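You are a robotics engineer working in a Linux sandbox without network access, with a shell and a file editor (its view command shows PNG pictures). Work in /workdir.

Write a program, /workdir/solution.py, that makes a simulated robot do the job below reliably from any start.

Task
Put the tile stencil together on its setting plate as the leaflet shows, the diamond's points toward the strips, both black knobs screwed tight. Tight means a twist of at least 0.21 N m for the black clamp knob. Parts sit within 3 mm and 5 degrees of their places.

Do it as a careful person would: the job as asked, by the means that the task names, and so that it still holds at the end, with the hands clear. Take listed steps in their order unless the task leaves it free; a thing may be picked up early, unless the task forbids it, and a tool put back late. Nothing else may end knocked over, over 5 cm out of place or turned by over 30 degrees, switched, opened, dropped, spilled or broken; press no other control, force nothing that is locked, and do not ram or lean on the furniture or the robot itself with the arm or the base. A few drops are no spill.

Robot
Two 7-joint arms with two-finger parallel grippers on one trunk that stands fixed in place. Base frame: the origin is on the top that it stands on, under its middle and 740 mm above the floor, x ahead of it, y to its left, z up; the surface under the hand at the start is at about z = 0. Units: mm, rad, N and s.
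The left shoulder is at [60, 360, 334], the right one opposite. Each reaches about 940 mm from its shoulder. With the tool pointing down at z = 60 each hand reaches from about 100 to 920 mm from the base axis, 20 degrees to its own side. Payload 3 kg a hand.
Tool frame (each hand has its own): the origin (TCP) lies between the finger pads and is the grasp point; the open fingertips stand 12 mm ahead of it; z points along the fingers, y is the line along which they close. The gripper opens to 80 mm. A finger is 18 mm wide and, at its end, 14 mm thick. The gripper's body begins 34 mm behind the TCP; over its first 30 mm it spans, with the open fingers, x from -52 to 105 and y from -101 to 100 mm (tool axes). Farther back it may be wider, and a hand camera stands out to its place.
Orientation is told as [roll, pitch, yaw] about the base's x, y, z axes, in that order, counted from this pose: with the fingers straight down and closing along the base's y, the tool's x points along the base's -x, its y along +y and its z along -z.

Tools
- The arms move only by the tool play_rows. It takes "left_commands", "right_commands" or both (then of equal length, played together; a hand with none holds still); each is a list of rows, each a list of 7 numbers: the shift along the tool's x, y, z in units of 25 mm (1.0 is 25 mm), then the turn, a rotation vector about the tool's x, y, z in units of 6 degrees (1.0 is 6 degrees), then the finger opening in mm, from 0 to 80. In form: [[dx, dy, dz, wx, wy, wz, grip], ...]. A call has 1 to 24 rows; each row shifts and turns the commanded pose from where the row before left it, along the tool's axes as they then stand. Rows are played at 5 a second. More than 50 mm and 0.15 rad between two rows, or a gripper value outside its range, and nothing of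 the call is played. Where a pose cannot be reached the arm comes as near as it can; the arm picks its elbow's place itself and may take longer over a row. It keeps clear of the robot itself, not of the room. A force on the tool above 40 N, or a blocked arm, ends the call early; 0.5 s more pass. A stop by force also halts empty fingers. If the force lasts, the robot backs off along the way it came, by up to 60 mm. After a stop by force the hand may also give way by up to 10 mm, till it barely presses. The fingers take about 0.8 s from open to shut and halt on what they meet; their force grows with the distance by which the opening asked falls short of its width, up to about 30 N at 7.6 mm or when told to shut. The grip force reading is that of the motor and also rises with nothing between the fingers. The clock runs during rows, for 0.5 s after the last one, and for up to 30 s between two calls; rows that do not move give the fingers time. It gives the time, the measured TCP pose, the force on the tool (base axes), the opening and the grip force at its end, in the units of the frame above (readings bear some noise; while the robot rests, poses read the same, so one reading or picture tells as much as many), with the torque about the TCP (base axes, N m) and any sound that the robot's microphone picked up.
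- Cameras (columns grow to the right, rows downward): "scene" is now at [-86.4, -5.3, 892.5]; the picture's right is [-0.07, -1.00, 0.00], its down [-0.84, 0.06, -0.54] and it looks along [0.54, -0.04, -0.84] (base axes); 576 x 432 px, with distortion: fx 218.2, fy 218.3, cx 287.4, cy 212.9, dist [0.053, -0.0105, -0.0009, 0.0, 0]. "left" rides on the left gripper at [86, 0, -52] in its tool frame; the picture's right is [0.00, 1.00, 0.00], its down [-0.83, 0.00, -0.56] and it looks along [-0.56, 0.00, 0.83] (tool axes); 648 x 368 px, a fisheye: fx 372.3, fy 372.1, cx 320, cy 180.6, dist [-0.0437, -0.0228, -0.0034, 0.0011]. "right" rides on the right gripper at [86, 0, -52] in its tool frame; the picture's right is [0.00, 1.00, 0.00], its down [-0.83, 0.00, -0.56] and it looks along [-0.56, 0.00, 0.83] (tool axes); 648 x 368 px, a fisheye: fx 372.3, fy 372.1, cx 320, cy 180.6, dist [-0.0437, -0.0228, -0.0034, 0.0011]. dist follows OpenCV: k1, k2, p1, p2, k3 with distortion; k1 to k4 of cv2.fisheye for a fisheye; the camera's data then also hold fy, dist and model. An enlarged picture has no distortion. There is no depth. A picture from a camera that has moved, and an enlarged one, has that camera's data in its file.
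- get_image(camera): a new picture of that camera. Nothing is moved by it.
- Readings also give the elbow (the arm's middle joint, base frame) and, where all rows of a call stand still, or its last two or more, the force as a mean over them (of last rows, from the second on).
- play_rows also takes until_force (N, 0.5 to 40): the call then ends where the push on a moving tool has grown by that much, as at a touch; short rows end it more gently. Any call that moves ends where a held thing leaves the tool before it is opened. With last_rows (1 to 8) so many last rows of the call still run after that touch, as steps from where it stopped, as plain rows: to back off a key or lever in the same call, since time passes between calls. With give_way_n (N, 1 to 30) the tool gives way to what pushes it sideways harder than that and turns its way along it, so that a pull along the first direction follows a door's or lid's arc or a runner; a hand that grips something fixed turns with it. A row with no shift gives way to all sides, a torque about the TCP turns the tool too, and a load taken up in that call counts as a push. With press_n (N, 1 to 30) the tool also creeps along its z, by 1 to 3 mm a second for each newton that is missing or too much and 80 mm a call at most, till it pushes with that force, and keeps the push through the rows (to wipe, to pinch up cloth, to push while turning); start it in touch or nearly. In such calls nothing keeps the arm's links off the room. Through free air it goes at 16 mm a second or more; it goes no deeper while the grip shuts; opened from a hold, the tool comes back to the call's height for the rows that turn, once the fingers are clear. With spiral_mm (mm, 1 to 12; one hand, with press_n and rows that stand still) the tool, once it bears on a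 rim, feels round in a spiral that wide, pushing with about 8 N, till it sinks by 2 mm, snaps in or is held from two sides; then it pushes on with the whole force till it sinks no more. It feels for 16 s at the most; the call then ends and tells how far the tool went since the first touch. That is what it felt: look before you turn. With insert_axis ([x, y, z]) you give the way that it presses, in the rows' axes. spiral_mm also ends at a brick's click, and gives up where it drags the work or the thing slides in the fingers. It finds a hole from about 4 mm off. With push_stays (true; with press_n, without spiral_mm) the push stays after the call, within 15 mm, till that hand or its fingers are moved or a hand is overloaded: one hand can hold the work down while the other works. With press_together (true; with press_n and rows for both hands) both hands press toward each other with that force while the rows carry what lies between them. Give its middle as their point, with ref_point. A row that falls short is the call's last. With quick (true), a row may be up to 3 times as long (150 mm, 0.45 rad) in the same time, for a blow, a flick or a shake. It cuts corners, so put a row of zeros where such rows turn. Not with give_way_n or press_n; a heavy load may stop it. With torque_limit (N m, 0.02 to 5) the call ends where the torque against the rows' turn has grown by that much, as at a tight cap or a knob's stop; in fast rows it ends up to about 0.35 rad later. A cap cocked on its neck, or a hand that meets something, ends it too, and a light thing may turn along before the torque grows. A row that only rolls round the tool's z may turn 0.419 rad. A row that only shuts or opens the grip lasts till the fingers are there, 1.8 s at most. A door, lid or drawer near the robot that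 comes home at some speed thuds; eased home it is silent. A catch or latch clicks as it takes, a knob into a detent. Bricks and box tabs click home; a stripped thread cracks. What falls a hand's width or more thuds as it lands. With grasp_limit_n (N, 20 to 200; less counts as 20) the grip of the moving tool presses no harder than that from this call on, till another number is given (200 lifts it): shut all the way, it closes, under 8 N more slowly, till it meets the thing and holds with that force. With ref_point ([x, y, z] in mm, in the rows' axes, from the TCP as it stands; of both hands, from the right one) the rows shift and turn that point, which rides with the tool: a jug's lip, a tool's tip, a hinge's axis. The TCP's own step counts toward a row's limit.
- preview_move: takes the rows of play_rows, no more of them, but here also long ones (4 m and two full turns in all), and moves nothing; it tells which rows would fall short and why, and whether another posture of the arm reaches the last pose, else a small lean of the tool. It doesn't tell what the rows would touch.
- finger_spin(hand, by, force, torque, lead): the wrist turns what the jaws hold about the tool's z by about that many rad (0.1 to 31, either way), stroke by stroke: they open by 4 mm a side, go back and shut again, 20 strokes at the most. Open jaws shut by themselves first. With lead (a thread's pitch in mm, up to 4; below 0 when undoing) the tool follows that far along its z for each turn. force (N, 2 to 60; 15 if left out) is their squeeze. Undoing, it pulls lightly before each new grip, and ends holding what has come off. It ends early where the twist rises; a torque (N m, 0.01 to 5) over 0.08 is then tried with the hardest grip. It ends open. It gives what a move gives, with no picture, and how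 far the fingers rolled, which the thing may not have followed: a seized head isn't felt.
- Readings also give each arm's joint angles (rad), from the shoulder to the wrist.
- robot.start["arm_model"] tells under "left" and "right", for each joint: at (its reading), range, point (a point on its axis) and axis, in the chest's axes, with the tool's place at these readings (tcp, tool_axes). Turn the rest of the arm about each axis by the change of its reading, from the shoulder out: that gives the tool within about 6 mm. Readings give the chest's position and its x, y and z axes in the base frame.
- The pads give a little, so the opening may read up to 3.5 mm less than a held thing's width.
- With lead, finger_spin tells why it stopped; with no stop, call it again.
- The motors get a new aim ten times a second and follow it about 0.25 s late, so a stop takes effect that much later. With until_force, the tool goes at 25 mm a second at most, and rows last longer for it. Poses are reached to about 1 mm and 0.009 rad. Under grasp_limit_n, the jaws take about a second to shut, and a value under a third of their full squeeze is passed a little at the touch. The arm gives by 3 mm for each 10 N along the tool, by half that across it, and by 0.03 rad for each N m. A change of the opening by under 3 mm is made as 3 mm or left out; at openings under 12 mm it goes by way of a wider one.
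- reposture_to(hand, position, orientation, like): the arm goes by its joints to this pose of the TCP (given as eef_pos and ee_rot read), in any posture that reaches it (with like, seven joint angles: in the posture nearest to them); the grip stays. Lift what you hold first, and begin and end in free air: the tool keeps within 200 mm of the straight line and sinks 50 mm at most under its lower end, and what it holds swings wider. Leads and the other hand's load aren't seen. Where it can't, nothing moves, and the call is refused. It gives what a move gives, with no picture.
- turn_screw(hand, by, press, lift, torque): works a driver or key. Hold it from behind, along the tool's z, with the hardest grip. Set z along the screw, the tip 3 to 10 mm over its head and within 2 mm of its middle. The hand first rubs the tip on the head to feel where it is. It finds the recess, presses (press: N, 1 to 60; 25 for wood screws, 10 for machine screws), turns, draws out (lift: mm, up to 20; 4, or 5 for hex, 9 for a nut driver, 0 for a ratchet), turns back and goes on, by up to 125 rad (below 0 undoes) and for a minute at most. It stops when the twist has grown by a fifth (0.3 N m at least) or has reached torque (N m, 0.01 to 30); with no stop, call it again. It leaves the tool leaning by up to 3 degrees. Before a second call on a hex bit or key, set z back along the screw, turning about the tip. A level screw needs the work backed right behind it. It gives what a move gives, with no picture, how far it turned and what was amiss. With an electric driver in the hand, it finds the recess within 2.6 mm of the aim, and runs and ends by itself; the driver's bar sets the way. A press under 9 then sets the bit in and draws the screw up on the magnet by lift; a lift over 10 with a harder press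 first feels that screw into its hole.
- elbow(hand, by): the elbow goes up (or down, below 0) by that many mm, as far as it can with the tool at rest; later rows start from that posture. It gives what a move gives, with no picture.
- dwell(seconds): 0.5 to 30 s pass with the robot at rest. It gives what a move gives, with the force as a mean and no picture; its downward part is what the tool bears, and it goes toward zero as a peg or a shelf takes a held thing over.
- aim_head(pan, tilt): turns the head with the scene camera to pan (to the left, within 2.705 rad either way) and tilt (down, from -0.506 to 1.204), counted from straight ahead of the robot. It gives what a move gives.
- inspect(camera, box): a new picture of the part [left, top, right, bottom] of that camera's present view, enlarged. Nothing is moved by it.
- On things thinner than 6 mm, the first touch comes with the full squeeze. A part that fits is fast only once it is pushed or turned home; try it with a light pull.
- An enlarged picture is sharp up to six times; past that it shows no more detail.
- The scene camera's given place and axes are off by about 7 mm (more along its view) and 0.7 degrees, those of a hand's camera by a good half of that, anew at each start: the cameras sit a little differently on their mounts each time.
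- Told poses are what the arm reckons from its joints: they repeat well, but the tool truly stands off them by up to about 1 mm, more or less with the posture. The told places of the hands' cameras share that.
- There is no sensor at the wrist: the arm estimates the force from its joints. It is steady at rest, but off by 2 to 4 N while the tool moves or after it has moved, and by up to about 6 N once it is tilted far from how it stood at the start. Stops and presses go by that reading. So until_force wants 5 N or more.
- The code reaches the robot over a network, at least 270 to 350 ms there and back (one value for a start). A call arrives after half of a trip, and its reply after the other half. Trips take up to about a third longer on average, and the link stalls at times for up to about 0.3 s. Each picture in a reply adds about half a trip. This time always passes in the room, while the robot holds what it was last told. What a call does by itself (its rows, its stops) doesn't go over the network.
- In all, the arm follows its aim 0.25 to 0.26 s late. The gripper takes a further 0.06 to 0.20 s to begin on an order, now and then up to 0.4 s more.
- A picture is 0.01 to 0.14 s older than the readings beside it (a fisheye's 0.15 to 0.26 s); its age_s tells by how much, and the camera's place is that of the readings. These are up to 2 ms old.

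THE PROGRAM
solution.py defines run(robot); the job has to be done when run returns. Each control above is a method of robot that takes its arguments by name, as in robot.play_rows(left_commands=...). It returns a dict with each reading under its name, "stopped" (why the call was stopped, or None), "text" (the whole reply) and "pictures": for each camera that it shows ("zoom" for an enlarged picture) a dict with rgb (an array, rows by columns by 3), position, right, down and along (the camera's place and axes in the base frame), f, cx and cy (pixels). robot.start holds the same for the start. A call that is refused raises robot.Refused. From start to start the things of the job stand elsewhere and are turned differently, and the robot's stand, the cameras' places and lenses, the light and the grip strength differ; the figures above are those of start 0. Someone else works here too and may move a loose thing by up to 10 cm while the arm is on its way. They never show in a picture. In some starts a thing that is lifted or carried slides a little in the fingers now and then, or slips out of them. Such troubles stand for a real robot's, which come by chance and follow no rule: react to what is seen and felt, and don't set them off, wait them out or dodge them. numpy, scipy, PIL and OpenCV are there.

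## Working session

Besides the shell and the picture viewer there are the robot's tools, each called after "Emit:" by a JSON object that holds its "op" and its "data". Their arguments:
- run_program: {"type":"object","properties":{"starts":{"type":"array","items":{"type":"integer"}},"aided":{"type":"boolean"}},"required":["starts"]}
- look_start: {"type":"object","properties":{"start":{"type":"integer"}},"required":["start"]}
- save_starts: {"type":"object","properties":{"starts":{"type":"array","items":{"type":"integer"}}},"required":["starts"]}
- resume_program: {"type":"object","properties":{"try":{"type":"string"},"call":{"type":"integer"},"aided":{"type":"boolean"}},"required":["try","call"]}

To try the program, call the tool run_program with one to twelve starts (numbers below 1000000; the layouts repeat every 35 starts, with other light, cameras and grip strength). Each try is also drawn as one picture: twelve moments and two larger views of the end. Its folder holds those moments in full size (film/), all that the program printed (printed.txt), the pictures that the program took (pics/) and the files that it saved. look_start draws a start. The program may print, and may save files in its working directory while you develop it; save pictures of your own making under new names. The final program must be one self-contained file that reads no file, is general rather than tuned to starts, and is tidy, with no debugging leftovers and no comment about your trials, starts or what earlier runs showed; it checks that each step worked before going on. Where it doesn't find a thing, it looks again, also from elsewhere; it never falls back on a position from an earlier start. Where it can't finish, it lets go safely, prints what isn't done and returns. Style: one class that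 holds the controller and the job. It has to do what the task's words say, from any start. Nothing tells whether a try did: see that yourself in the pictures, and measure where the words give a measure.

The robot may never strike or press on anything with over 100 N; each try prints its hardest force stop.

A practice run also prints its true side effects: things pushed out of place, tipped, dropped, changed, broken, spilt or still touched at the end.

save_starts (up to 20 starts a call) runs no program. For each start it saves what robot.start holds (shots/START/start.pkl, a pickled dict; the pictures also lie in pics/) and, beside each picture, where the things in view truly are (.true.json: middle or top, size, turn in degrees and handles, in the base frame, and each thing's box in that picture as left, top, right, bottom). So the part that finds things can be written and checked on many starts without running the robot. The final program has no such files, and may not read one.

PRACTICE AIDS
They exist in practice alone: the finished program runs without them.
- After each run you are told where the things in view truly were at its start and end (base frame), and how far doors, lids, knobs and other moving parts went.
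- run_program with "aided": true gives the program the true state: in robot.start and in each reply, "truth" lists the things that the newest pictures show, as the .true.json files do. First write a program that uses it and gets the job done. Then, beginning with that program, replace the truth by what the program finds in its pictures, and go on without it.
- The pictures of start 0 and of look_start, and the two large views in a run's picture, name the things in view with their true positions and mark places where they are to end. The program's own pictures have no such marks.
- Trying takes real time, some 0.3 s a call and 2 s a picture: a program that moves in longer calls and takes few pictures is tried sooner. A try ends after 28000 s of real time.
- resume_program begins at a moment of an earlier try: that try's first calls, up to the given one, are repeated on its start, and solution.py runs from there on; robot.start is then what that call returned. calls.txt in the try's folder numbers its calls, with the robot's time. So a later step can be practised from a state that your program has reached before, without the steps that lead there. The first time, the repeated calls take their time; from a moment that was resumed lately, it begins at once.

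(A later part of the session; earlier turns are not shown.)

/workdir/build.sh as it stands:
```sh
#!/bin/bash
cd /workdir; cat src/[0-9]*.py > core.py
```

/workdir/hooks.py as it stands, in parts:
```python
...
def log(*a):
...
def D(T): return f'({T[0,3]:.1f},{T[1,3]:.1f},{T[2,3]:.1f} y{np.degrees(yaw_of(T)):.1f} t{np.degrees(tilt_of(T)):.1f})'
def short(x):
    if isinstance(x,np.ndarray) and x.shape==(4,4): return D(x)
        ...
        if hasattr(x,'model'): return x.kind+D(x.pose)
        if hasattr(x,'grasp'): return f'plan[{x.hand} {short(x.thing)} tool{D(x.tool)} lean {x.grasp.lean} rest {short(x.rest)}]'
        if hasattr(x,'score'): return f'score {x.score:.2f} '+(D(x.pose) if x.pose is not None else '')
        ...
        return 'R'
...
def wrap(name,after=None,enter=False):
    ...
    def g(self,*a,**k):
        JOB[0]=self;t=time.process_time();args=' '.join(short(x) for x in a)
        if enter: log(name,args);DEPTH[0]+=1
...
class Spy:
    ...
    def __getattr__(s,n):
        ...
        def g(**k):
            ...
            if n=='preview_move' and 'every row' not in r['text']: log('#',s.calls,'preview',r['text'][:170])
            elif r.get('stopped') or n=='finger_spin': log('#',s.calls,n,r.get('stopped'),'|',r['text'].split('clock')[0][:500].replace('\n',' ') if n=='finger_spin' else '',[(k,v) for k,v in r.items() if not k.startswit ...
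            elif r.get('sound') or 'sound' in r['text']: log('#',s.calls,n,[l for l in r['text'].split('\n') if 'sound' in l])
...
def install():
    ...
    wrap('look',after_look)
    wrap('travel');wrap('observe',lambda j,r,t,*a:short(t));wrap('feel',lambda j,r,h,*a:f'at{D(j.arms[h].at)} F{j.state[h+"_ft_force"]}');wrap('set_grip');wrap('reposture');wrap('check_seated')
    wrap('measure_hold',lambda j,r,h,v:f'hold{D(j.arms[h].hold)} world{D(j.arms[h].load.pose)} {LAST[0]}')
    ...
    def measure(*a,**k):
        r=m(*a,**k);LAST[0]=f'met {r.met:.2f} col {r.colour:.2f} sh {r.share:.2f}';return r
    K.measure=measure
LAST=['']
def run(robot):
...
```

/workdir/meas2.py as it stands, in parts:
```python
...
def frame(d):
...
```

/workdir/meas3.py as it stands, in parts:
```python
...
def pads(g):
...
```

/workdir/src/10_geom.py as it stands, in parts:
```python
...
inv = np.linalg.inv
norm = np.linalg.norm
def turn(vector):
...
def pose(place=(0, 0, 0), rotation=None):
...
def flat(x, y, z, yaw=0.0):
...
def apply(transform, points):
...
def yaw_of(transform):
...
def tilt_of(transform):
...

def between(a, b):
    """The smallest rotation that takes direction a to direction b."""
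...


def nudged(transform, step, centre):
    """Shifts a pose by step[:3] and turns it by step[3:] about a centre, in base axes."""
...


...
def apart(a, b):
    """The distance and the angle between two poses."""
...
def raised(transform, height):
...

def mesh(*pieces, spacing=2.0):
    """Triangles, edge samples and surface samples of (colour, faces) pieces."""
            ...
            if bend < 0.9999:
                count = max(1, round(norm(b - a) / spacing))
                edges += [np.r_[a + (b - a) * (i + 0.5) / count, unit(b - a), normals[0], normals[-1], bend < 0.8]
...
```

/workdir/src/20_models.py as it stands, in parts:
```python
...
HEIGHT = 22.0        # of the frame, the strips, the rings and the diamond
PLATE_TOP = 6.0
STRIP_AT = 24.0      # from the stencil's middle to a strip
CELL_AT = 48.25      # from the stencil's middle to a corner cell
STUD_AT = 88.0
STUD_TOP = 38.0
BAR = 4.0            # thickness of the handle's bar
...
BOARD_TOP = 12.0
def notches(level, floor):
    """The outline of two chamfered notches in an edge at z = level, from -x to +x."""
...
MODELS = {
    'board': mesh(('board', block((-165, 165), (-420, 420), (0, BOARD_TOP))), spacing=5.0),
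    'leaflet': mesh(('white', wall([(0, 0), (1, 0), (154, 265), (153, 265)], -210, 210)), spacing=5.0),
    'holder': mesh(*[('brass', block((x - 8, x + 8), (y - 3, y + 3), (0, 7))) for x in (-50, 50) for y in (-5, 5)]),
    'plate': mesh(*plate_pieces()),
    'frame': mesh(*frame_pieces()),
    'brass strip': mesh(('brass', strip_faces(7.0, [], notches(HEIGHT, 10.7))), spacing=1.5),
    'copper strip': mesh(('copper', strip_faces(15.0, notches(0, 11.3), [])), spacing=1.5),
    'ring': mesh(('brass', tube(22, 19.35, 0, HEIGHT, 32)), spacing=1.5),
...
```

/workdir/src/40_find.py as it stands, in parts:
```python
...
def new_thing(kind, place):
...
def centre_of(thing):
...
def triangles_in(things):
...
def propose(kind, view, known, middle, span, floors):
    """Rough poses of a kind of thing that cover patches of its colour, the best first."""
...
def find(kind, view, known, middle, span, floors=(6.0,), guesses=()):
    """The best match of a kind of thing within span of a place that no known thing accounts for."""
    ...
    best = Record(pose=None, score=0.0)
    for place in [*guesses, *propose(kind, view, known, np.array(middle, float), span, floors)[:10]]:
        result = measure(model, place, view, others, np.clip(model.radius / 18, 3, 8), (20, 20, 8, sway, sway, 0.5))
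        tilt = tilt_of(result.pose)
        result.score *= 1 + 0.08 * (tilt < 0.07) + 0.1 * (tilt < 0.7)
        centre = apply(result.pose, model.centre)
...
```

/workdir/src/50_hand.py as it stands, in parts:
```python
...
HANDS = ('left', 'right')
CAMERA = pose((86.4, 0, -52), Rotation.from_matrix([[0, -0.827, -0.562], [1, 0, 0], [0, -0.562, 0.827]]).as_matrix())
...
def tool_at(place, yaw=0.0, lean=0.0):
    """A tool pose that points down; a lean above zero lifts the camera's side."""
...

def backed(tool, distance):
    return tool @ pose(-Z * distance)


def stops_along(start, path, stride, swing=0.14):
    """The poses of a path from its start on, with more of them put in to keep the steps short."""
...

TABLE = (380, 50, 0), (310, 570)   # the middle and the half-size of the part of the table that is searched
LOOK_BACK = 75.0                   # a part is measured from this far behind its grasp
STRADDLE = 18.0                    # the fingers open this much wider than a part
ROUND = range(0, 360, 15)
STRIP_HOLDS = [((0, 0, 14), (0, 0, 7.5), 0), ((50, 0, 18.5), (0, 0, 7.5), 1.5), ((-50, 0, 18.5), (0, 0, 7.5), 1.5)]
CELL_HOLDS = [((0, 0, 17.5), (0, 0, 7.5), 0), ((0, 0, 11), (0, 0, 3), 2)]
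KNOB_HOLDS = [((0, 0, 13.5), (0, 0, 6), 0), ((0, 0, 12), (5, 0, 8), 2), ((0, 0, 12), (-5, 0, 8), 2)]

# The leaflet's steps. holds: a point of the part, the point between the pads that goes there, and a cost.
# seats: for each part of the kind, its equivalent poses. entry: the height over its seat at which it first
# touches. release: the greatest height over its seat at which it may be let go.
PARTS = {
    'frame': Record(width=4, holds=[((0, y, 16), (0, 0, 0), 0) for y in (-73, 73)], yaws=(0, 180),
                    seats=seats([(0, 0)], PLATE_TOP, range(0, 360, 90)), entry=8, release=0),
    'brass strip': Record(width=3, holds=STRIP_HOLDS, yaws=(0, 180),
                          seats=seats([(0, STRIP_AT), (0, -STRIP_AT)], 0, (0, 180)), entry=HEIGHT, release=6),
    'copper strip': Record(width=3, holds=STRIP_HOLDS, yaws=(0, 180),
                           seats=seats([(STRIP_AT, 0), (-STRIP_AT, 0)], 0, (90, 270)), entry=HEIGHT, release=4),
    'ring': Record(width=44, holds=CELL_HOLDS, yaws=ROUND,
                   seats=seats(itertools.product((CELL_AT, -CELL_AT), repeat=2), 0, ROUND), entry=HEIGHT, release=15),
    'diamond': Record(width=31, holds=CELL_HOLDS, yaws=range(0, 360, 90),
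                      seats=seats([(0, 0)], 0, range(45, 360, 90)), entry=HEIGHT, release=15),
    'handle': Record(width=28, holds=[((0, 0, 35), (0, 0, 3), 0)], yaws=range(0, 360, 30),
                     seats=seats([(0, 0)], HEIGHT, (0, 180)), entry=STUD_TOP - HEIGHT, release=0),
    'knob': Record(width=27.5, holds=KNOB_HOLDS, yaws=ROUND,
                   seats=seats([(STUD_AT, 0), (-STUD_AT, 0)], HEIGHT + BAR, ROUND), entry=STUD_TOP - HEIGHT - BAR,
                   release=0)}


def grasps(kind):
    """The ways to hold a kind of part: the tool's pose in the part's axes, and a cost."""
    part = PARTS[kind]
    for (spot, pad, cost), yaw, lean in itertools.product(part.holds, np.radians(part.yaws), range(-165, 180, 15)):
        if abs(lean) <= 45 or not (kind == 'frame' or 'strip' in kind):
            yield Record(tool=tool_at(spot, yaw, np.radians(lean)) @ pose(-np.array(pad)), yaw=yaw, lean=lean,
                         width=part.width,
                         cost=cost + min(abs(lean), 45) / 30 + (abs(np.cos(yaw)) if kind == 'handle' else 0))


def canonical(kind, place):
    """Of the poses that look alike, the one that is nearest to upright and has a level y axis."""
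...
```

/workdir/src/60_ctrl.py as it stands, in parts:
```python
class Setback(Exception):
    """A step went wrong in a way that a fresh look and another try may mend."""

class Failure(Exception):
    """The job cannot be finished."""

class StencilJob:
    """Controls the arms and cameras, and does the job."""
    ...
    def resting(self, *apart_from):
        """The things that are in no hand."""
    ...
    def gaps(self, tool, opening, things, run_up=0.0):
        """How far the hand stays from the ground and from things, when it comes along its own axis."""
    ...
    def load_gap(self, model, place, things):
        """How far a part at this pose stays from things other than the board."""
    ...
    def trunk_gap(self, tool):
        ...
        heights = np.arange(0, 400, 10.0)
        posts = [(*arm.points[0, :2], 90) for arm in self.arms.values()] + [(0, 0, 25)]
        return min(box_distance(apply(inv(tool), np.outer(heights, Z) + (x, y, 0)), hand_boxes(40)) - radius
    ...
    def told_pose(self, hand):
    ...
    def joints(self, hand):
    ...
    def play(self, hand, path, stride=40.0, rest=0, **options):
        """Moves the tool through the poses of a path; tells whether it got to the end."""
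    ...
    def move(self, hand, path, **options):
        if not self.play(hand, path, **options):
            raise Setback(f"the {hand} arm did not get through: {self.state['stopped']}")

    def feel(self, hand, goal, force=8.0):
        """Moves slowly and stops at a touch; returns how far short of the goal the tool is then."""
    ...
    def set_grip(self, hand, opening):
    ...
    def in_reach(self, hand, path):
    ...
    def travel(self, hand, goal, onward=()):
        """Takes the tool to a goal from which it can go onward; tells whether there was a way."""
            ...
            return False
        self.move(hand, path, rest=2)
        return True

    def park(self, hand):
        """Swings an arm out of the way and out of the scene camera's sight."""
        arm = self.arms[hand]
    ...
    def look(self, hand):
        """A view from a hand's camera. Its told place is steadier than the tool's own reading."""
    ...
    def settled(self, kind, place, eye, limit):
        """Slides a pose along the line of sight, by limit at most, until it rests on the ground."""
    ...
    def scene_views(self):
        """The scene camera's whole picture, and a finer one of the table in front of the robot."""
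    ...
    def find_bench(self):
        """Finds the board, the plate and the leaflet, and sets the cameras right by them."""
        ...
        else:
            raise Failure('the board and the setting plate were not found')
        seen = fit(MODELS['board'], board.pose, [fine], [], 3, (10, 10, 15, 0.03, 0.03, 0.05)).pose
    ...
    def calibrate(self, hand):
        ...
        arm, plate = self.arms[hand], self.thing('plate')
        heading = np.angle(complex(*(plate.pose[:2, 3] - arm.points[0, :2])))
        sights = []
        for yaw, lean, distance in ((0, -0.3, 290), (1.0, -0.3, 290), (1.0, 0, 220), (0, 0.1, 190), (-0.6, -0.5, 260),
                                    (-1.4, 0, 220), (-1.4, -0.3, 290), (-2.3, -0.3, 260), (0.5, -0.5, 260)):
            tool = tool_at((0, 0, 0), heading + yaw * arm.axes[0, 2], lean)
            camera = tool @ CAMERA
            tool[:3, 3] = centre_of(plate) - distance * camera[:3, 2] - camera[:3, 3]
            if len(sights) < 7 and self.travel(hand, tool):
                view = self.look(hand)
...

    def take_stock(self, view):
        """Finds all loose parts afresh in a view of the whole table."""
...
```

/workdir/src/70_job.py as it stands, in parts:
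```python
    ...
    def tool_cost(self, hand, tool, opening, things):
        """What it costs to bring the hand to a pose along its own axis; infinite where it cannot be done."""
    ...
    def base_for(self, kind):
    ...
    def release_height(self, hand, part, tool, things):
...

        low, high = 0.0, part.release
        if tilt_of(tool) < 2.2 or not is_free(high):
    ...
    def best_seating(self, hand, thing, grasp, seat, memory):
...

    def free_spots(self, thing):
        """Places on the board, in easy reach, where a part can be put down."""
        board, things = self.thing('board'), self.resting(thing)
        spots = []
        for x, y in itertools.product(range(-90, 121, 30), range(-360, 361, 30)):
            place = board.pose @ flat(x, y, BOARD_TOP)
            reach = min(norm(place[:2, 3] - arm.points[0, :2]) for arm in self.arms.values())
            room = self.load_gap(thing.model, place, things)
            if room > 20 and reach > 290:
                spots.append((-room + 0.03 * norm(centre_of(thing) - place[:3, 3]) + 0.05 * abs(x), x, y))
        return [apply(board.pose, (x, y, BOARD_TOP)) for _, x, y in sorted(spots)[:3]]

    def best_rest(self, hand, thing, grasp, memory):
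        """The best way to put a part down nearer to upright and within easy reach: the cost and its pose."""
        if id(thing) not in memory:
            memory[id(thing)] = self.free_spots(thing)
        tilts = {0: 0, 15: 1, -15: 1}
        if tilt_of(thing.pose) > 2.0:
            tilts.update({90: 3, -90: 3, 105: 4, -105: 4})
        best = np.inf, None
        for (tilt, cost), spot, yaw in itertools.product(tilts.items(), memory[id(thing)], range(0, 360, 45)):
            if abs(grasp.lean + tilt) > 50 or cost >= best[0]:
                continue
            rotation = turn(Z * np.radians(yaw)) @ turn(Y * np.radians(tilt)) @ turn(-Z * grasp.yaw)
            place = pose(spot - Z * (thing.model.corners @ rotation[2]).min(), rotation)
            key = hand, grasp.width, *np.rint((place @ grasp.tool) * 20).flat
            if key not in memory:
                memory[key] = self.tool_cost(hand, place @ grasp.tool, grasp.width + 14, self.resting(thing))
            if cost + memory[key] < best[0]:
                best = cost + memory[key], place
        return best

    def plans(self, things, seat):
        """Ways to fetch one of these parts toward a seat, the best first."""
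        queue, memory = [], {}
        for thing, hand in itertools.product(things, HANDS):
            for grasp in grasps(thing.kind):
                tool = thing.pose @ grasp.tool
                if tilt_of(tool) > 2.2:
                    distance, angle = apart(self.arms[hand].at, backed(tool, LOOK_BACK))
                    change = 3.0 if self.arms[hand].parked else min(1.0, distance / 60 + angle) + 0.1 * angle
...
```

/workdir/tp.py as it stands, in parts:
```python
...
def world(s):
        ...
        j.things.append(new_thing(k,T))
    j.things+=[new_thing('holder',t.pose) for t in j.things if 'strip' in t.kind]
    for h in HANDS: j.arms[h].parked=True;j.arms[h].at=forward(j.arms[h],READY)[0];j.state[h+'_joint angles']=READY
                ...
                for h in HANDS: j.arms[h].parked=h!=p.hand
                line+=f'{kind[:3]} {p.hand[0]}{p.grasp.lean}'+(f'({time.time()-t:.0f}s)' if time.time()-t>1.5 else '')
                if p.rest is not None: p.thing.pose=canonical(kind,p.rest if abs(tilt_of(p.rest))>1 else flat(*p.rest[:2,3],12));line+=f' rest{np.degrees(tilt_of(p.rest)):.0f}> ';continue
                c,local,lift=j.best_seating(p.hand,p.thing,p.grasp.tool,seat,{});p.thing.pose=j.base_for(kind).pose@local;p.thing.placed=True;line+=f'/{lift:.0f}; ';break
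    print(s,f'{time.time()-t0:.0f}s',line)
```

```bash
cd /workdir; python3 - <<'E'
import re
def sub(path,old,new,count=1):
    s=open(path).read();assert old in s,(path,old[:50]);open(path,'w').write(s.replace(old,new,count))
def cut(path,a,b,new):
    s=open(path).read();i=s.index(a);k=s.index(b,i) if b else len(s);open(path,'w').write(s[:i]+new+s[k:])
# geometry
cut('src/10_geom.py','def between','def nudged','')
sub('src/10_geom.py','def mesh(*pieces, spacing=2.0):','def mesh(*pieces, spacing=2.0, least=1):')
sub('src/10_geom.py','count = max(1, round(norm(b - a) / spacing))','count = max(least, round(norm(b - a) / spacing))')
sub('src/20_models.py',"notches(HEIGHT, 10.7))), spacing=1.5)","notches(HEIGHT, 10.7))), spacing=2.0, least=4)")
sub('src/20_models.py',"notches(0, 11.3), [])), spacing=1.5)","notches(0, 11.3), [])), spacing=2.0, least=4)")
# find: a guess keeps its place unless a proposal is clearly better
sub('src/40_find.py',"for place in [*guesses, *propose(kind, view, known, np.array(middle, float), span, floors)[:10]]:","for rank, place in enumerate([*guesses, *propose(kind, view, known, np.array(middle, float), span, floors)[:10]]):")
sub('src/40_find.py',"result.score *= 1 + 0.08 * (tilt < 0.07) + 0.1 * (tilt < 0.7)","result.score *= 1 + 0.08 * (tilt < 0.07) + 0.1 * (tilt < 0.7) + 0.05 * (rank < len(guesses))")
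cut('src/50_hand.py','TABLE = ','def canonical','''TABLE = (380, 50, 0), (310, 570)   # the middle and the half-size of the part of the table that is searched
STRADDLE = 18.0                    # the fingers open this much wider than a part
ROUND = range(0, 360, 15)
FRAME_HOLDS = [((0, y, 16), (0, 0, 0), 0) for y in (-73, 73)]
STRIP_HOLDS = [((0, 0, 14), (0, 0, 7.5), 0), ((50, 0, 18.5), (0, 0, 7.5), 1.5), ((-50, 0, 18.5), (0, 0, 7.5), 1.5)]
CELL_HOLDS = [((0, 0, 17.5), (0, 0, 7.5), 0), ((0, 0, 11), (0, 0, 3), 2)]
KNOB_HOLDS = [((0, 0, 13.5), (0, 0, 6), 0), ((0, 0, 15), (0, 0, 8.5), 1),
              ((0, 0, 13.5), (5, 0, 8), 2), ((0, 0, 13.5), (-5, 0, 8), 2)]
CELL_RESTS = {0: 0, 15: 1, 30: 2.5, 90: 8}

# The leaflet's steps, in order.
# width: across the pads. yaws: the turns of the hand, in degrees, in which it can be held.
# holds: a point of the part, the point between the pads that goes there, and a cost.
# rests: the tilts, in degrees, at which it may be put down, and their costs.
# seats: for each part of the kind, its equivalent poses on the plate or in the frame.
# entry: its height over the seat at the first touch. release: the greatest height at which it may be let go.
PARTS = {
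    'frame': Record(width=4, yaws=(0, 180), holds=FRAME_HOLDS, rests={0: 0},
                    seats=seats([(0, 0)], PLATE_TOP, range(0, 360, 90)), entry=8, release=0),
    'brass strip': Record(width=3, yaws=(0, 180), holds=STRIP_HOLDS, rests={0: 0},
                          seats=seats([(0, STRIP_AT), (0, -STRIP_AT)], 0, (0, 180)), entry=HEIGHT, release=7),
    'copper strip': Record(width=3, yaws=(0, 180), holds=STRIP_HOLDS, rests={0: 0},
                           seats=seats([(STRIP_AT, 0), (-STRIP_AT, 0)], 0, (90, 270)), entry=HEIGHT, release=4),
    'ring': Record(width=44, yaws=ROUND, holds=CELL_HOLDS, rests=CELL_RESTS,
                   seats=seats(itertools.product((CELL_AT, -CELL_AT), repeat=2), 0, ROUND), entry=HEIGHT, release=17),
    'diamond': Record(width=31, yaws=range(0, 360, 90), holds=CELL_HOLDS, rests=CELL_RESTS,
                      seats=seats([(0, 0)], 0, range(45, 360, 90)), entry=HEIGHT, release=17),
    'handle': Record(width=28, yaws=range(0, 360, 30), holds=[((0, 0, 35), (0, 0, 3), 0)], rests={0: 0, 15: 1, 90: 8},
                     seats=seats([(0, 0)], HEIGHT, (0, 180)), entry=STUD_TOP - HEIGHT, release=0),
    'knob': Record(width=27.5, yaws=ROUND, holds=KNOB_HOLDS, rests={0: 0, 15: 1, 90: 8, 105: 9, 180: 16},
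                   seats=seats([(STUD_AT, 0), (-STUD_AT, 0)], HEIGHT + BAR, ROUND), entry=STUD_TOP - HEIGHT - BAR,
                   release=0)}


def grasps(kind):
    """The ways to hold a kind of part: the tool's pose in the part's axes, and a cost."""
    part = PARTS[kind]
    for (spot, pad, cost), yaw, lean in itertools.product(part.holds, np.radians(part.yaws), range(-165, 181, 15)):
        if abs(lean) <= 45 or len(part.rests) > 1:
            cost += min(abs(lean), 45) / 30 + (abs(np.cos(yaw)) if kind == 'handle' else 0)
            yield tool_at(spot, yaw, np.radians(lean)) @ pose(-np.array(pad)), cost


def lookouts(thing, tool):
    """Poses from which a hand sees the part that it holds at this pose. A strip has to be seen from its side."""
    if 'strip' not in thing.kind:
        return [backed(tool, 75)]
    centre = apply(inv(tool), centre_of(thing))
    return [tool @ pose(centre - (-35, side, 125)) for side in (55, -55)]


''')
cut('src/60_ctrl.py','class Failure','class StencilJob','')
s=open('src/60_ctrl.py').read().replace('raise Failure','raise Setback').replace("(*arm.points[0, :2], 90)","(*arm.points[0, :2], 85)");open('src/60_ctrl.py','w').write(s)
sub('src/60_ctrl.py','''        self.move(hand, path, rest=2)
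        return True
''','''        self.move(hand, path, rest=2)
        if abs(self.joints(hand)[2]) > 0.4:
            self.state = self.robot.elbow(hand=hand, by=200)
        return True
''')
cut('src/60_ctrl.py','    def take_stock',None,'''    def shift_assembly(self, base, place):
        """Gives the plate or the frame a new pose, and moves the parts that it holds along with it."""
        change = place @ inv(base.pose)
        for thing in self.things:
            if thing is base or thing.placed:
                thing.pose = change @ thing.pose

    def refind_plate(self, view):
        """Looks whether the plate has been moved."""
        plate = self.thing('plate')
        found = find('plate', view, [], centre_of(plate), 150, (BOARD_TOP,))
        if found.score > 0.3:
            seen = self.settled('plate', found.pose, view.eye, 30)
            yaw = yaw_of(plate.pose) + (yaw_of(seen) - yaw_of(plate.pose) + np.pi / 4) % (np.pi / 2) - np.pi / 4
            place = flat(*seen[:2, 3], BOARD_TOP, yaw)
            if max(np.divide(apart(plate.pose, place), (5, 0.04))) > 1:
                self.shift_assembly(plate, place)

    def take_stock(self, view):
        """Finds all loose parts afresh in a view of the whole table."""
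        self.things = [t for t in self.things if t.placed or t.kind not in PARTS]
        for kind in sorted(PARTS, key=lambda kind: -MODELS[kind].radius):
            for _ in range(len(PARTS[kind].seats) - sum(t.kind == kind for t in self.things)):
                found = find(kind, view, self.things, *TABLE)
                if found.score < 0.4:
                    break
                self.things.append(new_thing(kind, self.settled(kind, found.pose, view.eye, 30)))

    def observe(self, thing, view, span):
        """Measures a loose part from close by; tells whether it was seen."""
        found = find(thing.kind, view, self.resting(thing), centre_of(thing), span, (6.0, 30.0), [thing.pose])
        if found.score > 0.45:
            thing.pose = self.settled(thing.kind, found.pose, view.eye, 2.5)
        return found.score > 0.45

    def gaze(self, spot):
        """A wide view of a place from one of the hands' cameras, or None."""
        for hand in sorted(HANDS, key=lambda hand: norm(self.arms[hand].points[0, :2] - spot[:2])):
            for yaw, lean in itertools.product((0, 1.0, -1.0), (0, -0.3)):
                if self.travel(hand, aimed(self.arms[hand], spot, yaw, lean, 260)):
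                    return self.look(hand)
        return None

    def search(self, kind, with_scene):
        """Looks for a missing part with the scene camera, then with the hands from place to place."""
        if with_scene:
            view = self.scene_views()[1]
            self.refind_plate(view)
            self.take_stock(view)
        spots = [(x, y, 0) for x in (350, 170, 530) for y in (50, 270, -170, 490, -390)]
        for spot in [centre_of(self.thing('plate')), *np.array(spots)]:
            view = None if self.loose(kind) else self.gaze(spot)
            found = view and find(kind, view, self.things, spot, 160, (6.0, 30.0))
            if found and found.score > 0.45:
                self.things.append(new_thing(kind, self.settled(kind, found.pose, view.eye, 5)))
''')
sub('src/60_ctrl.py','''        heading = np.angle(complex(*(plate.pose[:2, 3] - arm.points[0, :2])))
''','')
sub('src/60_ctrl.py','''            tool = tool_at((0, 0, 0), heading + yaw * arm.axes[0, 2], lean)
            camera = tool @ CAMERA
            tool[:3, 3] = centre_of(plate) - distance * camera[:3, 2] - camera[:3, 3]
            if len(sights) < 7 and self.travel(hand, tool):''','''            if len(sights) < 7 and self.travel(hand, aimed(arm, centre_of(plate), yaw, lean, distance)):''')
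sub('src/50_hand.py','''def backed(''','''def aimed(arm, spot, yaw, lean, distance):
    """The tool pose whose camera looks at a spot. Its yaw counts from the arm's heading."""
    heading = np.angle(complex(*(spot[:2] - arm.points[0, :2])))
    tool = tool_at((0, 0, 0), heading + yaw * arm.axes[0, 2], lean)
    tool[:3, 3] = spot - apply(tool @ CAMERA, Z * distance)
    return tool


def backed(''')
cut('src/70_job.py','    def free_spots',None,'''    def free_spots(self, thing):
        """Poses on the board, in easy reach, where a part can be put down. A strip goes into an empty holder."""
        board, things = self.thing('board'), self.resting(thing)
        if 'strip' in thing.kind:
            return [t.pose for t in things if t.kind == 'holder' and
                    self.load_gap(thing.model, t.pose, [other for other in things if other is not t]) > 10]
        spots = []
        for x, y in itertools.product(range(-90, 121, 30), range(-360, 361, 30)):
            place = board.pose @ flat(x, y, BOARD_TOP)
            room = self.load_gap(thing.model, place, things)
            if room > 15 and min(norm(place[:2, 3] - arm.points[0, :2]) for arm in self.arms.values()) > 290:
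                spots.append((-room + 0.03 * norm(centre_of(thing) - place[:3, 3]) + 0.05 * abs(x), x, y))
        return [board.pose @ flat(x, y, BOARD_TOP) for _, x, y in sorted(spots)[:3]]

    def best_rest(self, hand, thing, grasp, memory):
        """The best way to put a part, held so, down within easy reach: the cost and the tool's pose."""
        part, things, best = PARTS[thing.kind], self.resting(thing), (np.inf, None)
        if id(thing) not in memory:
            memory[id(thing)] = self.free_spots(thing)
        turns = range(0, 360, 180 if 'strip' in thing.kind else 45)
        for tilt, side, spot, yaw in itertools.product(part.rests, (1, -1), memory[id(thing)], np.radians(turns)):
            if part.rests[tilt] >= best[0]:
                break
            place = spot @ pose(rotation=turn(Z * yaw) @ turn(Y * side * np.radians(tilt)))
            if tilt:
                place = place @ flat(0, 0, 0, np.arctan2(grasp[0, 1], grasp[1, 1]))
            tool = raised(place, BOARD_TOP - apply(place, thing.model.corners)[:, 2].min()) @ grasp
            if tilt_of(tool) < 2.2:
                continue
            key = hand, 'rest', *np.rint(tool * 20).flat
            if key not in memory:
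                drop = np.clip(2 - self.gaps(tool, part.width + 14, [])[0], 0, 4)
                memory[key] = drop + self.tool_cost(hand, raised(tool, drop), part.width + 14, things), drop
            cost = memory[key][0] + part.rests[tilt] + 3 * abs(place[0, 2]) * (tilt > 45)
            if cost < best[0]:
                best = cost, raised(tool, memory[key][1])
        return best

    def plans(self, things, seat, earlier=None):
        """Ways to fetch one of these parts toward a seat, the best first. Those like an earlier plan are preferred."""
        queue, memory = [], {}
        for thing, hand in itertools.product(things, HANDS):
            for grasp, cost in grasps(thing.kind):
                tool = thing.pose @ grasp
                if tilt_of(tool) > 2.2:
                    distance, angle = apart(earlier.tool if earlier else self.arms[hand].at, tool)
                    cost += 3.0 if self.arms[hand].parked else min(1.0, distance / 60 + angle) + 0.1 * angle
                    plan = Record(thing=thing, hand=hand, grasp=grasp, tool=tool, stage='take')
                    queue.append((cost + np.pi - tilt_of(tool), len(queue), plan))
        heapq.heapify(queue)
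        while queue:
            cost, order, plan = heapq.heappop(queue)
            if plan.stage == 'take':
                extra = self.tool_cost(plan.hand, plan.tool, PARTS[plan.thing.kind].width + STRADDLE, self.resting())
                plan.stage = 'seat'
            elif plan.stage == 'seat':
                extra = self.best_seating(plan.hand, plan.thing, plan.grasp, seat, memory)[0]
                plan.stage, extra = ('ready', extra) if extra < np.inf else ('rest', 12)
            elif plan.stage == 'rest':
                extra = self.best_rest(plan.hand, plan.thing, plan.grasp, memory)[0]
                plan.stage = 'ready'
            else:
                extra = np.inf
                yield plan
            if extra < np.inf:
                heapq.heappush(queue, (cost + extra, order, plan))

    # ------------------------------------------------------------ taking and putting down

    def loose(self, kind):
        return [t for t in self.resting() if t.kind == kind and not t.placed]

    def forget(self, thing):
        self.things = [t for t in self.things if t is not thing]

    def approach(self, kind, seat):
        """Brings a hand over a part, measures it and returns the plan for taking it."""
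        earlier = None
        for _ in range(6):
            for plan in itertools.islice(self.plans([earlier.thing] if earlier else self.loose(kind), seat, earlier), 40):
                way_in = [backed(plan.tool, 60), backed(plan.tool, 30), plan.tool]
                if earlier and earlier.hand == plan.hand and max(np.divide(apart(earlier.tool, plan.tool), (30, 0.5))) < 1:
                    if self.in_reach(plan.hand, way_in):
                        return plan
                elif any(self.travel(plan.hand, lookout, way_in) for lookout in lookouts(plan.thing, plan.tool)):
                    break
            else:
                raise Setback(f'no way to take a {kind}')
            view, earlier = self.look(plan.hand), plan
            if not (self.observe(plan.thing, view, 25) or self.observe(plan.thing, view, 130)):
                self.forget(plan.thing)
                raise Setback(f'the {kind} is not where it was')
            for other in self.resting(plan.thing):
                near = norm(centre_of(other) - plan.tool[:3, 3]) < 90 + other.model.radius
                if near and other.kind in PARTS and 'strip' not in other.kind and not other.placed:
                    self.observe(other, view, 15)
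        raise Setback(f'found no steady grasp of the {kind}')

    def is_holding(self, hand):
        load = self.arms[hand].load
        return bool(load) and self.state[hand + '_opening'] > max(1.2, PARTS[load.kind].width - 14)

    def measure_hold(self, hand, view):
        """Measures how the part sits in the fingers."""
        arm, thing = self.arms[hand], self.arms[hand].load
        if not self.is_holding(hand):
            raise Setback(f'the {thing.kind} slipped out of the fingers')
        others = triangles_in(t for t in self.resting() if t.kind != 'board')
        spreads = (0.3, 1.5, 0.1, 0.05, 0.001, 0.05) if 'strip' in thing.kind else (4, 1.5, 4, 0.05, 0.2, 0.05)
        axes = np.kron(np.eye(2), view.tool[:3, :3])
        sigma = axes @ np.diag(np.square(spreads)) @ axes.T
        found = measure(thing.model, view.tool @ arm.hold, view, others, 3, sigma)
        if found.score < 0.5 and 'strip' not in thing.kind:
            for x, z, angle in itertools.product((0, -6, 6), (0, 6), (0, -0.1, 0.1, -0.25, 0.25, -0.5, 0.5)):
                slid = view.tool @ pose((x, 0, z), turn(Y * angle)) @ arm.hold
                other = measure(thing.model, slid, view, others, 4, sigma)
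                found = other if other.score > found.score + 0.05 else found
        if found.score < 0.3:
            raise Setback(f'the {thing.kind} is not seen in the fingers')
        arm.hold = inv(view.tool) @ found.pose
        thing.pose = found.pose

    def take(self, plan):
        hand, arm, width = plan.hand, self.arms[plan.hand], PARTS[plan.thing.kind].width
        arm.grip = width + STRADDLE
        self.move(hand, [backed(plan.tool, 60), backed(plan.tool, 32)], stride=15, rest=2)
        if self.feel(hand, plan.tool) > 2.5:
            raise Setback(f'the fingers met something on the way to the {plan.thing.kind}')
        if not max(1.2, width - 5) < self.set_grip(hand, 0.0) < width + 3.5:
            raise Setback(f'the fingers missed the {plan.thing.kind}')
        arm.load, arm.hold = plan.thing, inv(plan.grasp)
        lifted = raised(arm.at, 14)
        self.move(hand, stops_along(arm.at, [lifted], 5)[1:] + [backed(lifted, 35)], stride=12, rest=2)
        self.measure_hold(hand, self.look(hand))

    def let_go(self, hand):
        """Opens the fingers a little, draws the hand back and returns a view of the part."""
        arm, thing, tool = self.arms[hand], self.arms[hand].load, self.arms[hand].at
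        thing.pose = canonical(thing.kind, tool @ arm.hold)
        arm.load = None
        self.set_grip(hand, PARTS[thing.kind].width + 12)
        self.move(hand, [backed(tool, 24)], stride=8)
        arm.grip = 80.0
        self.move(hand, [backed(tool, 60)], stride=18, rest=2)
        if 'strip' in thing.kind:
            any(self.travel(hand, lookout) for lookout in lookouts(thing, tool))
        return self.look(hand)

    def put_down(self, hand):
        """Puts the held part down where it can be taken afresh."""
        arm, thing = self.arms[hand], self.arms[hand].load
        tool = self.best_rest(hand, thing, inv(arm.hold), {})[1]
        if tool is None or not self.travel(hand, raised(tool, 25), [tool]):
            raise Setback(f'no way to put the {thing.kind} down')
        self.feel(hand, tool, 6.0)
        if not self.observe(thing, self.let_go(hand), 80):
            self.forget(thing)

    # ------------------------------------------------------------ assembling

    def measure_base(self, base, view):
        """Measures the plate, or the frame on it."""
        others = triangles_in(t for t in self.things if t is not base and t.kind != 'board')
        found = measure(base.model, base.pose, view, others, 3, (3, 3, 0.5, 0.003, 0.003, 0.03))
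        if found.score < 0.3:
            raise Setback(f'the {base.kind} is not where it was')
        self.shift_assembly(base, found.pose)

    def insert(self, hand, seat):
        """Lines the held part up over its seat by sight and lowers it in. Returns its pose in the seat."""
        arm = self.arms[hand]
        thing, part, base = arm.load, PARTS[arm.load.kind], self.base_for(arm.load.kind)
        _, local, release = self.best_seating(hand, thing, inv(arm.hold), seat, {})
        if local is None:
            return None

        def tool_for(height):
            return raised(base.pose @ local, height) @ inv(arm.hold)

        if not self.travel(hand, tool_for(part.entry + 20), [tool_for(release)]):
            return None
        for attempt in range(3):
            for glance in range(5):
                view = self.look(hand)
                self.measure_hold(hand, view)
                self.measure_base(base, view)
                miss = apply(inv(base.pose @ local) @ thing.pose, thing.model.corners) - thing.model.corners
                if np.abs(miss[:, :2]).max() < 0.4 + 0.08 * glance and miss[:, 2].max() < part.entry + 5:
                    break
                detour = [raised(arm.at, 3)] if miss[:, 2].min() < part.entry + 5 else []
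                self.move(hand, detour + [tool_for(part.entry + 6), tool_for(part.entry + 2.5)], stride=8, rest=2)
            if self.feel(hand, tool_for(release)) < (part.entry - release) / 2 or thing.kind == 'knob':
                return local
            self.move(hand, [tool_for(part.entry + 2.5)], stride=5, rest=2)
        raise Setback(f'the {thing.kind} would not go in')

    def screw(self, hand):
        for _ in range(6):
            self.state = self.robot.finger_spin(hand=hand, by=31, force=20, torque=0.32, lead=1.0)
            self.arms[hand].at = self.told_pose(hand)
            if self.state['stopped'] or 'twist' in self.state['text']:
                break

    def check_seated(self, thing, local, view):
        base = self.base_for(thing.kind)
        thing.pose = base.pose @ local
        self.measure_base(base, view)
        place = base.pose @ local
        others = triangles_in(t for t in self.resting(thing) if t.kind != 'board')
        home = measure(thing.model, place, view, others, 2, (0.7, 0.7, 0.3, 0.003, 0.003, 0.02))
        found = max((measure(thing.model, raised(place, height), view, others, 3, (2, 2, 5, 0.1, 0.1, 0.02))
                     for height in (0, 4, 8, 12)), key=lambda f: f.score)
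        miss = apply(inv(place) @ found.pose, thing.model.corners) - thing.model.corners
        self.seen = home.score, found.score, np.abs(miss).max(0)
        thing.pose = home.pose if thing.kind == 'frame' else place
        thing.placed = True

    def install(self, kind, seat):
        """One try at putting a part into a seat; tells whether it is there."""
        plan = self.approach(kind, seat)
        self.take(plan)
        local = self.insert(plan.hand, seat)
        if local is None:
            self.put_down(plan.hand)
            return False
        if kind == 'knob':
            self.screw(plan.hand)
        self.check_seated(plan.thing, local, self.let_go(plan.hand))
        return plan.thing.placed

    def free_hands(self):
        """Puts down what a hand still holds, and lifts the hands off the work."""
        for hand, arm in self.arms.items():
            if self.is_holding(hand):
                self.play(hand, [raised(arm.at, 25)], stride=8)
                self.put_down(hand)
            elif arm.load:
                self.forget(arm.load)
                arm.load = None
            if not arm.parked and arm.at[2, 3] < 100:
                self.set_grip(hand, max(arm.grip, self.state[hand + '_opening'] + 12) if arm.grip < 60 else arm.grip)
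                self.play(hand, [backed(arm.at, 50)], stride=12)

    def run(self):
        self.take_stock(self.find_bench())
        self.things += [new_thing('holder', t.pose) for t in self.things if 'strip' in t.kind and tilt_of(t.pose) < 0.5]
        for kind, part in PARTS.items():
            for seat in part.seats:
                setbacks = 0
                for attempt in range(8):
                    try:
                        if not self.loose(kind):
                            self.search(kind, setbacks % 2 == 1)
                        if self.install(kind, seat):
                            break
                    except Setback as setback:
                        print(setback)
                        setbacks += 1
                        self.free_hands()
                else:
                    return
        for hand in HANDS:
            self.park(hand)


def run(robot):
    StencilJob(robot).run()
''')
sub('src/70_job.py','''        low, high = 0.0, part.release''','''        low, high = 0.0, part.release''')
# hooks
sub('hooks.py',"return f'plan[{x.hand} {short(x.thing)} tool{D(x.tool)} lean {x.grasp.lean} rest {short(x.rest)}]'","return f'plan[{x.hand} {short(x.thing)} tool{D(x.tool)} grasp{D(x.grasp)}]'")
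sub('hooks.py',"wrap('check_seated')","wrap('check_seated',lambda j,r,*a:str(np.round(np.hstack(j.seen),2)));wrap('free_hands',enter=True)")
sub('hooks.py',"r=m(*a,**k);LAST[0]=f'met {r.met:.2f} col {r.colour:.2f} sh {r.share:.2f}';return r","r=m(*a,**k);ALL.append(r);b=max(ALL,key=lambda r:r.score);LAST[0]=f'n{len(ALL)} met {b.met:.2f} col {b.colour:.2f} sh {b.share:.2f}';return r")
sub('hooks.py',"LAST=['']","LAST=[''];ALL=[]")
sub('hooks.py',"JOB[0]=self;t=time","JOB[0]=self;ALL.clear();t=time")
sub('hooks.py',"wrap('observe',lambda j,r,t,*a:short(t))","wrap('observe',lambda j,r,t,*a:short(t)+' '+LAST[0])")
sub('hooks.py',"if k not in('text','pictures','clock','stopped','truth')])" if False else "k not in('text','pictures','clock','stopped','truth')])","k not in('text','pictures','clock','stopped','truth')] if n=='finger_spin' else '')")
sub('hooks.py',"log('#',s.calls,n,r.get('stopped'),","log('#',s.calls,n,str(r.get('stopped'))[:110],")
cut('tp.py',"                line+=f'{kind[:3]}","    print(s,f'{time","""                line+=f'{kind[:3]} {p.hand[0]}{180-np.degrees(tilt_of(p.grasp)):.0f}'+(f'({time.time()-t:.0f}s)' if time.time()-t>4 else '')
                c,local,lift=j.best_seating(p.hand,p.thing,p.grasp,seat,{})
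                if local is None:
                    rest=j.best_rest(p.hand,p.thing,p.grasp,{})[1]@inv(p.grasp);tl=np.degrees(tilt_of(rest));line+=f' rest{tl:.0f}> '
                    rest=canonical(kind,rest)
                    if 100<tl<110: rest=j.settled(kind,rest@pose(rotation=turn(Y*np.radians(15))),rest[:3,3]+Z*1000,10);assert abs(np.degrees(tilt_of(rest))-90)<2
                    p.thing.pose=rest if tl>45 else flat(*rest[:2,3],12,yaw_of(rest));continue
                p.thing.pose=j.base_for(kind).pose@local;p.thing.placed=True;line+=f'/{lift:.0f}; ';break
""")
sub('tp.py',"    j.things+=[new_thing('holder'","    if j.thing('board') is None: j.things.append(new_thing('board',flat(353,j.thing('leaflet').pose[1,3],0)))\n    j.things+=[new_thing('holder'")
E
./build.sh; export OMP_NUM_THREADS=1 OPENBLAS_NUM_THREADS=1; (timeout 200 python3 -u tp.py 3 17 0 > v/tp_a.txt 2>&1 &) ; timeout 200 python3 -u tp.py 24 13 22 > v/tp_b.txt 2>&1; sleep 5; cat v/tp_a.txt v/tp_b.txt | cut -c1-330
```

```text
3 61s fra r0/0; bra r15/0; bra r0/0; cop r0/0; cop r0/0; rin r0(5s)/11; rin r0/11; rin r0(4s)/11; rin r30(7s)/15; dia l0/11; han l0/0; kno l0/0; kno l180 rest180> kno l180(11s) rest180> kno l180(9s) rest180> kno l180(8s) rest180> 
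17 21s fra l0/0; bra l0/0; bra r0/0; cop r0/0; cop r0/0; rin r15(5s)/13; rin r15/13; rin r30(4s)/15; rin r30/15; dia l60 rest30> dia l0/11; han l0/0; kno l0/0; kno l0/0; 
24 40s fra l0/0; bra l0/0; bra l30/0; cop l15/0; cop l30/0; rin l0(7s)/11; rin l0/11; rin l0/11; rin l0/11; dia l0/11; han l0/0; kno l0/0; kno l120(4s) rest90> kno l60(11s) rest15> kno l0/0; 
13 26s fra r0/0; bra r0/0; bra r0/0; cop r0/0; cop r0/0; rin r0(5s)/11; rin r15(5s)/13; rin r30(5s)/15; rin l0/11; dia l0/11; han l0/0; kno l0/0; kno l15 rest0> kno l0/0; 
22 19s fra r0/0; bra l0/0; bra l30/0; cop l15/0; cop l30/0; rin l0/11; rin l0/11; rin l15/13; rin l30/15; dia l0/11; han l0/0; kno l0/0; kno l0 rest0> kno r0/0; 
```

```bash
cd /workdir; export OMP_NUM_THREADS=1 OPENBLAS_NUM_THREADS=1; cat > t5.py <<'E'
from tp import *
j=world(3);kind='knob'
th=max(j.loose(kind),key=lambda t:tilt_of(t.pose))
j.things=[t for t in j.things if t is th or t.kind not in PARTS or t.kind=='frame']
j.thing('frame').pose=j.thing('plate').pose@flat(0,0,6)
th.pose=pose((353,-200,31),turn(X*np.pi))
for lean in (180,165,150,135,-135,-150):
  for spot,pad,c in KNOB_HOLDS:
    g=tool_at(spot,0,np.radians(lean))@pose(-np.array(pad));out=[]
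    for hand in HANDS:
        c,tool=j.best_rest(hand,th,g,{})
        out.append((round(j.tool_cost(hand,th.pose@g,45,j.resting()),1),round(c,1),None if tool is None else round(np.degrees(tilt_of(tool@inv(g))))))
    print(lean,pad,*out)
E
timeout 300 python3 t5.py | sed 's/np.float[0-9]*//g'
```

```text
180 (0, 0, 6) (inf, (19.8), 180) (inf, (19.8), 180)
180 (0, 0, 8.5) (inf, (18.8), 180) (inf, (18.8), 180)
180 (5, 0, 8) ((1.8), (17.8), 180) ((2.3), (17.8), 180)
180 (-5, 0, 8) ((1.8), (17.8), 180) ((2.0), (17.8), 180)
165 (0, 0, 6) (inf, (21.7), 180) (inf, (21.8), 180)
165 (0, 0, 8.5) (inf, (21.0), 180) (inf, (21.0), 180)
165 (5, 0, 8) (inf, (18.7), 180) (inf, (18.7), 180)
165 (-5, 0, 8) (inf, (21.2), 180) (inf, (21.3), 180)
150 (0, 0, 6) (inf, (9.7), 105) (inf, (9.8), 105)
150 (0, 0, 8.5) (inf, (9.6), 105) (inf, (9.7), 105)
150 (5, 0, 8) (inf, (10.2), 105) (inf, (10.2), 105)
150 (-5, 0, 8) (inf, (9.5), 105) (inf, (9.6), 105)
135 (0, 0, 6) (inf, (8.9), 90) (inf, (8.9), 90)
135 (0, 0, 8.5) (inf, (8.7), 90) (inf, (8.7), 90)
135 (5, 0, 8) (inf, (9.7), 105) (inf, (9.8), 105)
135 (-5, 0, 8) (inf, (8.5), 90) (inf, (8.6), 90)
-135 (0, 0, 6) (inf, (10.1), 105) (inf, (9.8), 105)
-135 (0, 0, 8.5) (inf, (10.0), 105) (inf, (9.7), 105)
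-135 (5, 0, 8) (inf, (9.9), 105) (inf, (9.6), 105)
-135 (-5, 0, 8) (inf, (10.1), 105) (inf, (9.9), 105)
-150 (0, 0, 6) (inf, inf, None) (inf, inf, None)
-150 (0, 0, 8.5) (inf, inf, None) (inf, inf, None)
-150 (5, 0, 8) (inf, inf, None) (inf, inf, None)
-150 (-5, 0, 8) (inf, (19.2), 180) (inf, (19.2), 180)
```

```bash
cd /workdir; python3 - <<'E'
s=open('src/50_hand.py').read()
s=s.replace("""KNOB_HOLDS = [((0, 0, 13.5), (0, 0, 6), 0), ((0, 0, 15), (0, 0, 8.5), 1),
              ((0, 0, 13.5), (5, 0, 8), 2), ((0, 0, 13.5), (-5, 0, 8), 2)]""","""KNOB_HOLDS = [((0, 0, 13.5), (0, 0, 6), 0), ((0, 0, 15), (0, 0, 8.5), 1), ((0, 0, 10.5), (0, 0, 7), 1.5),
              ((0, 0, 12), (5, 0, 8), 2), ((0, 0, 12), (-5, 0, 8), 2)]""")
open('src/50_hand.py','w').write(s)
E
./build.sh; export OMP_NUM_THREADS=1 OPENBLAS_NUM_THREADS=1; timeout 200 python3 -u tp.py 3 | cut -c1-330
```

```text
3 49s fra r0/0; bra r15/0; bra r0/0; cop r0/0; cop r0/0; rin r0(5s)/11; rin r0(4s)/11; rin r0(5s)/11; rin r30(6s)/15; dia l0/11; han l0/0; kno l0/0; kno l150(6s) rest105> kno r60(13s) rest15> kno r0/0; 
```

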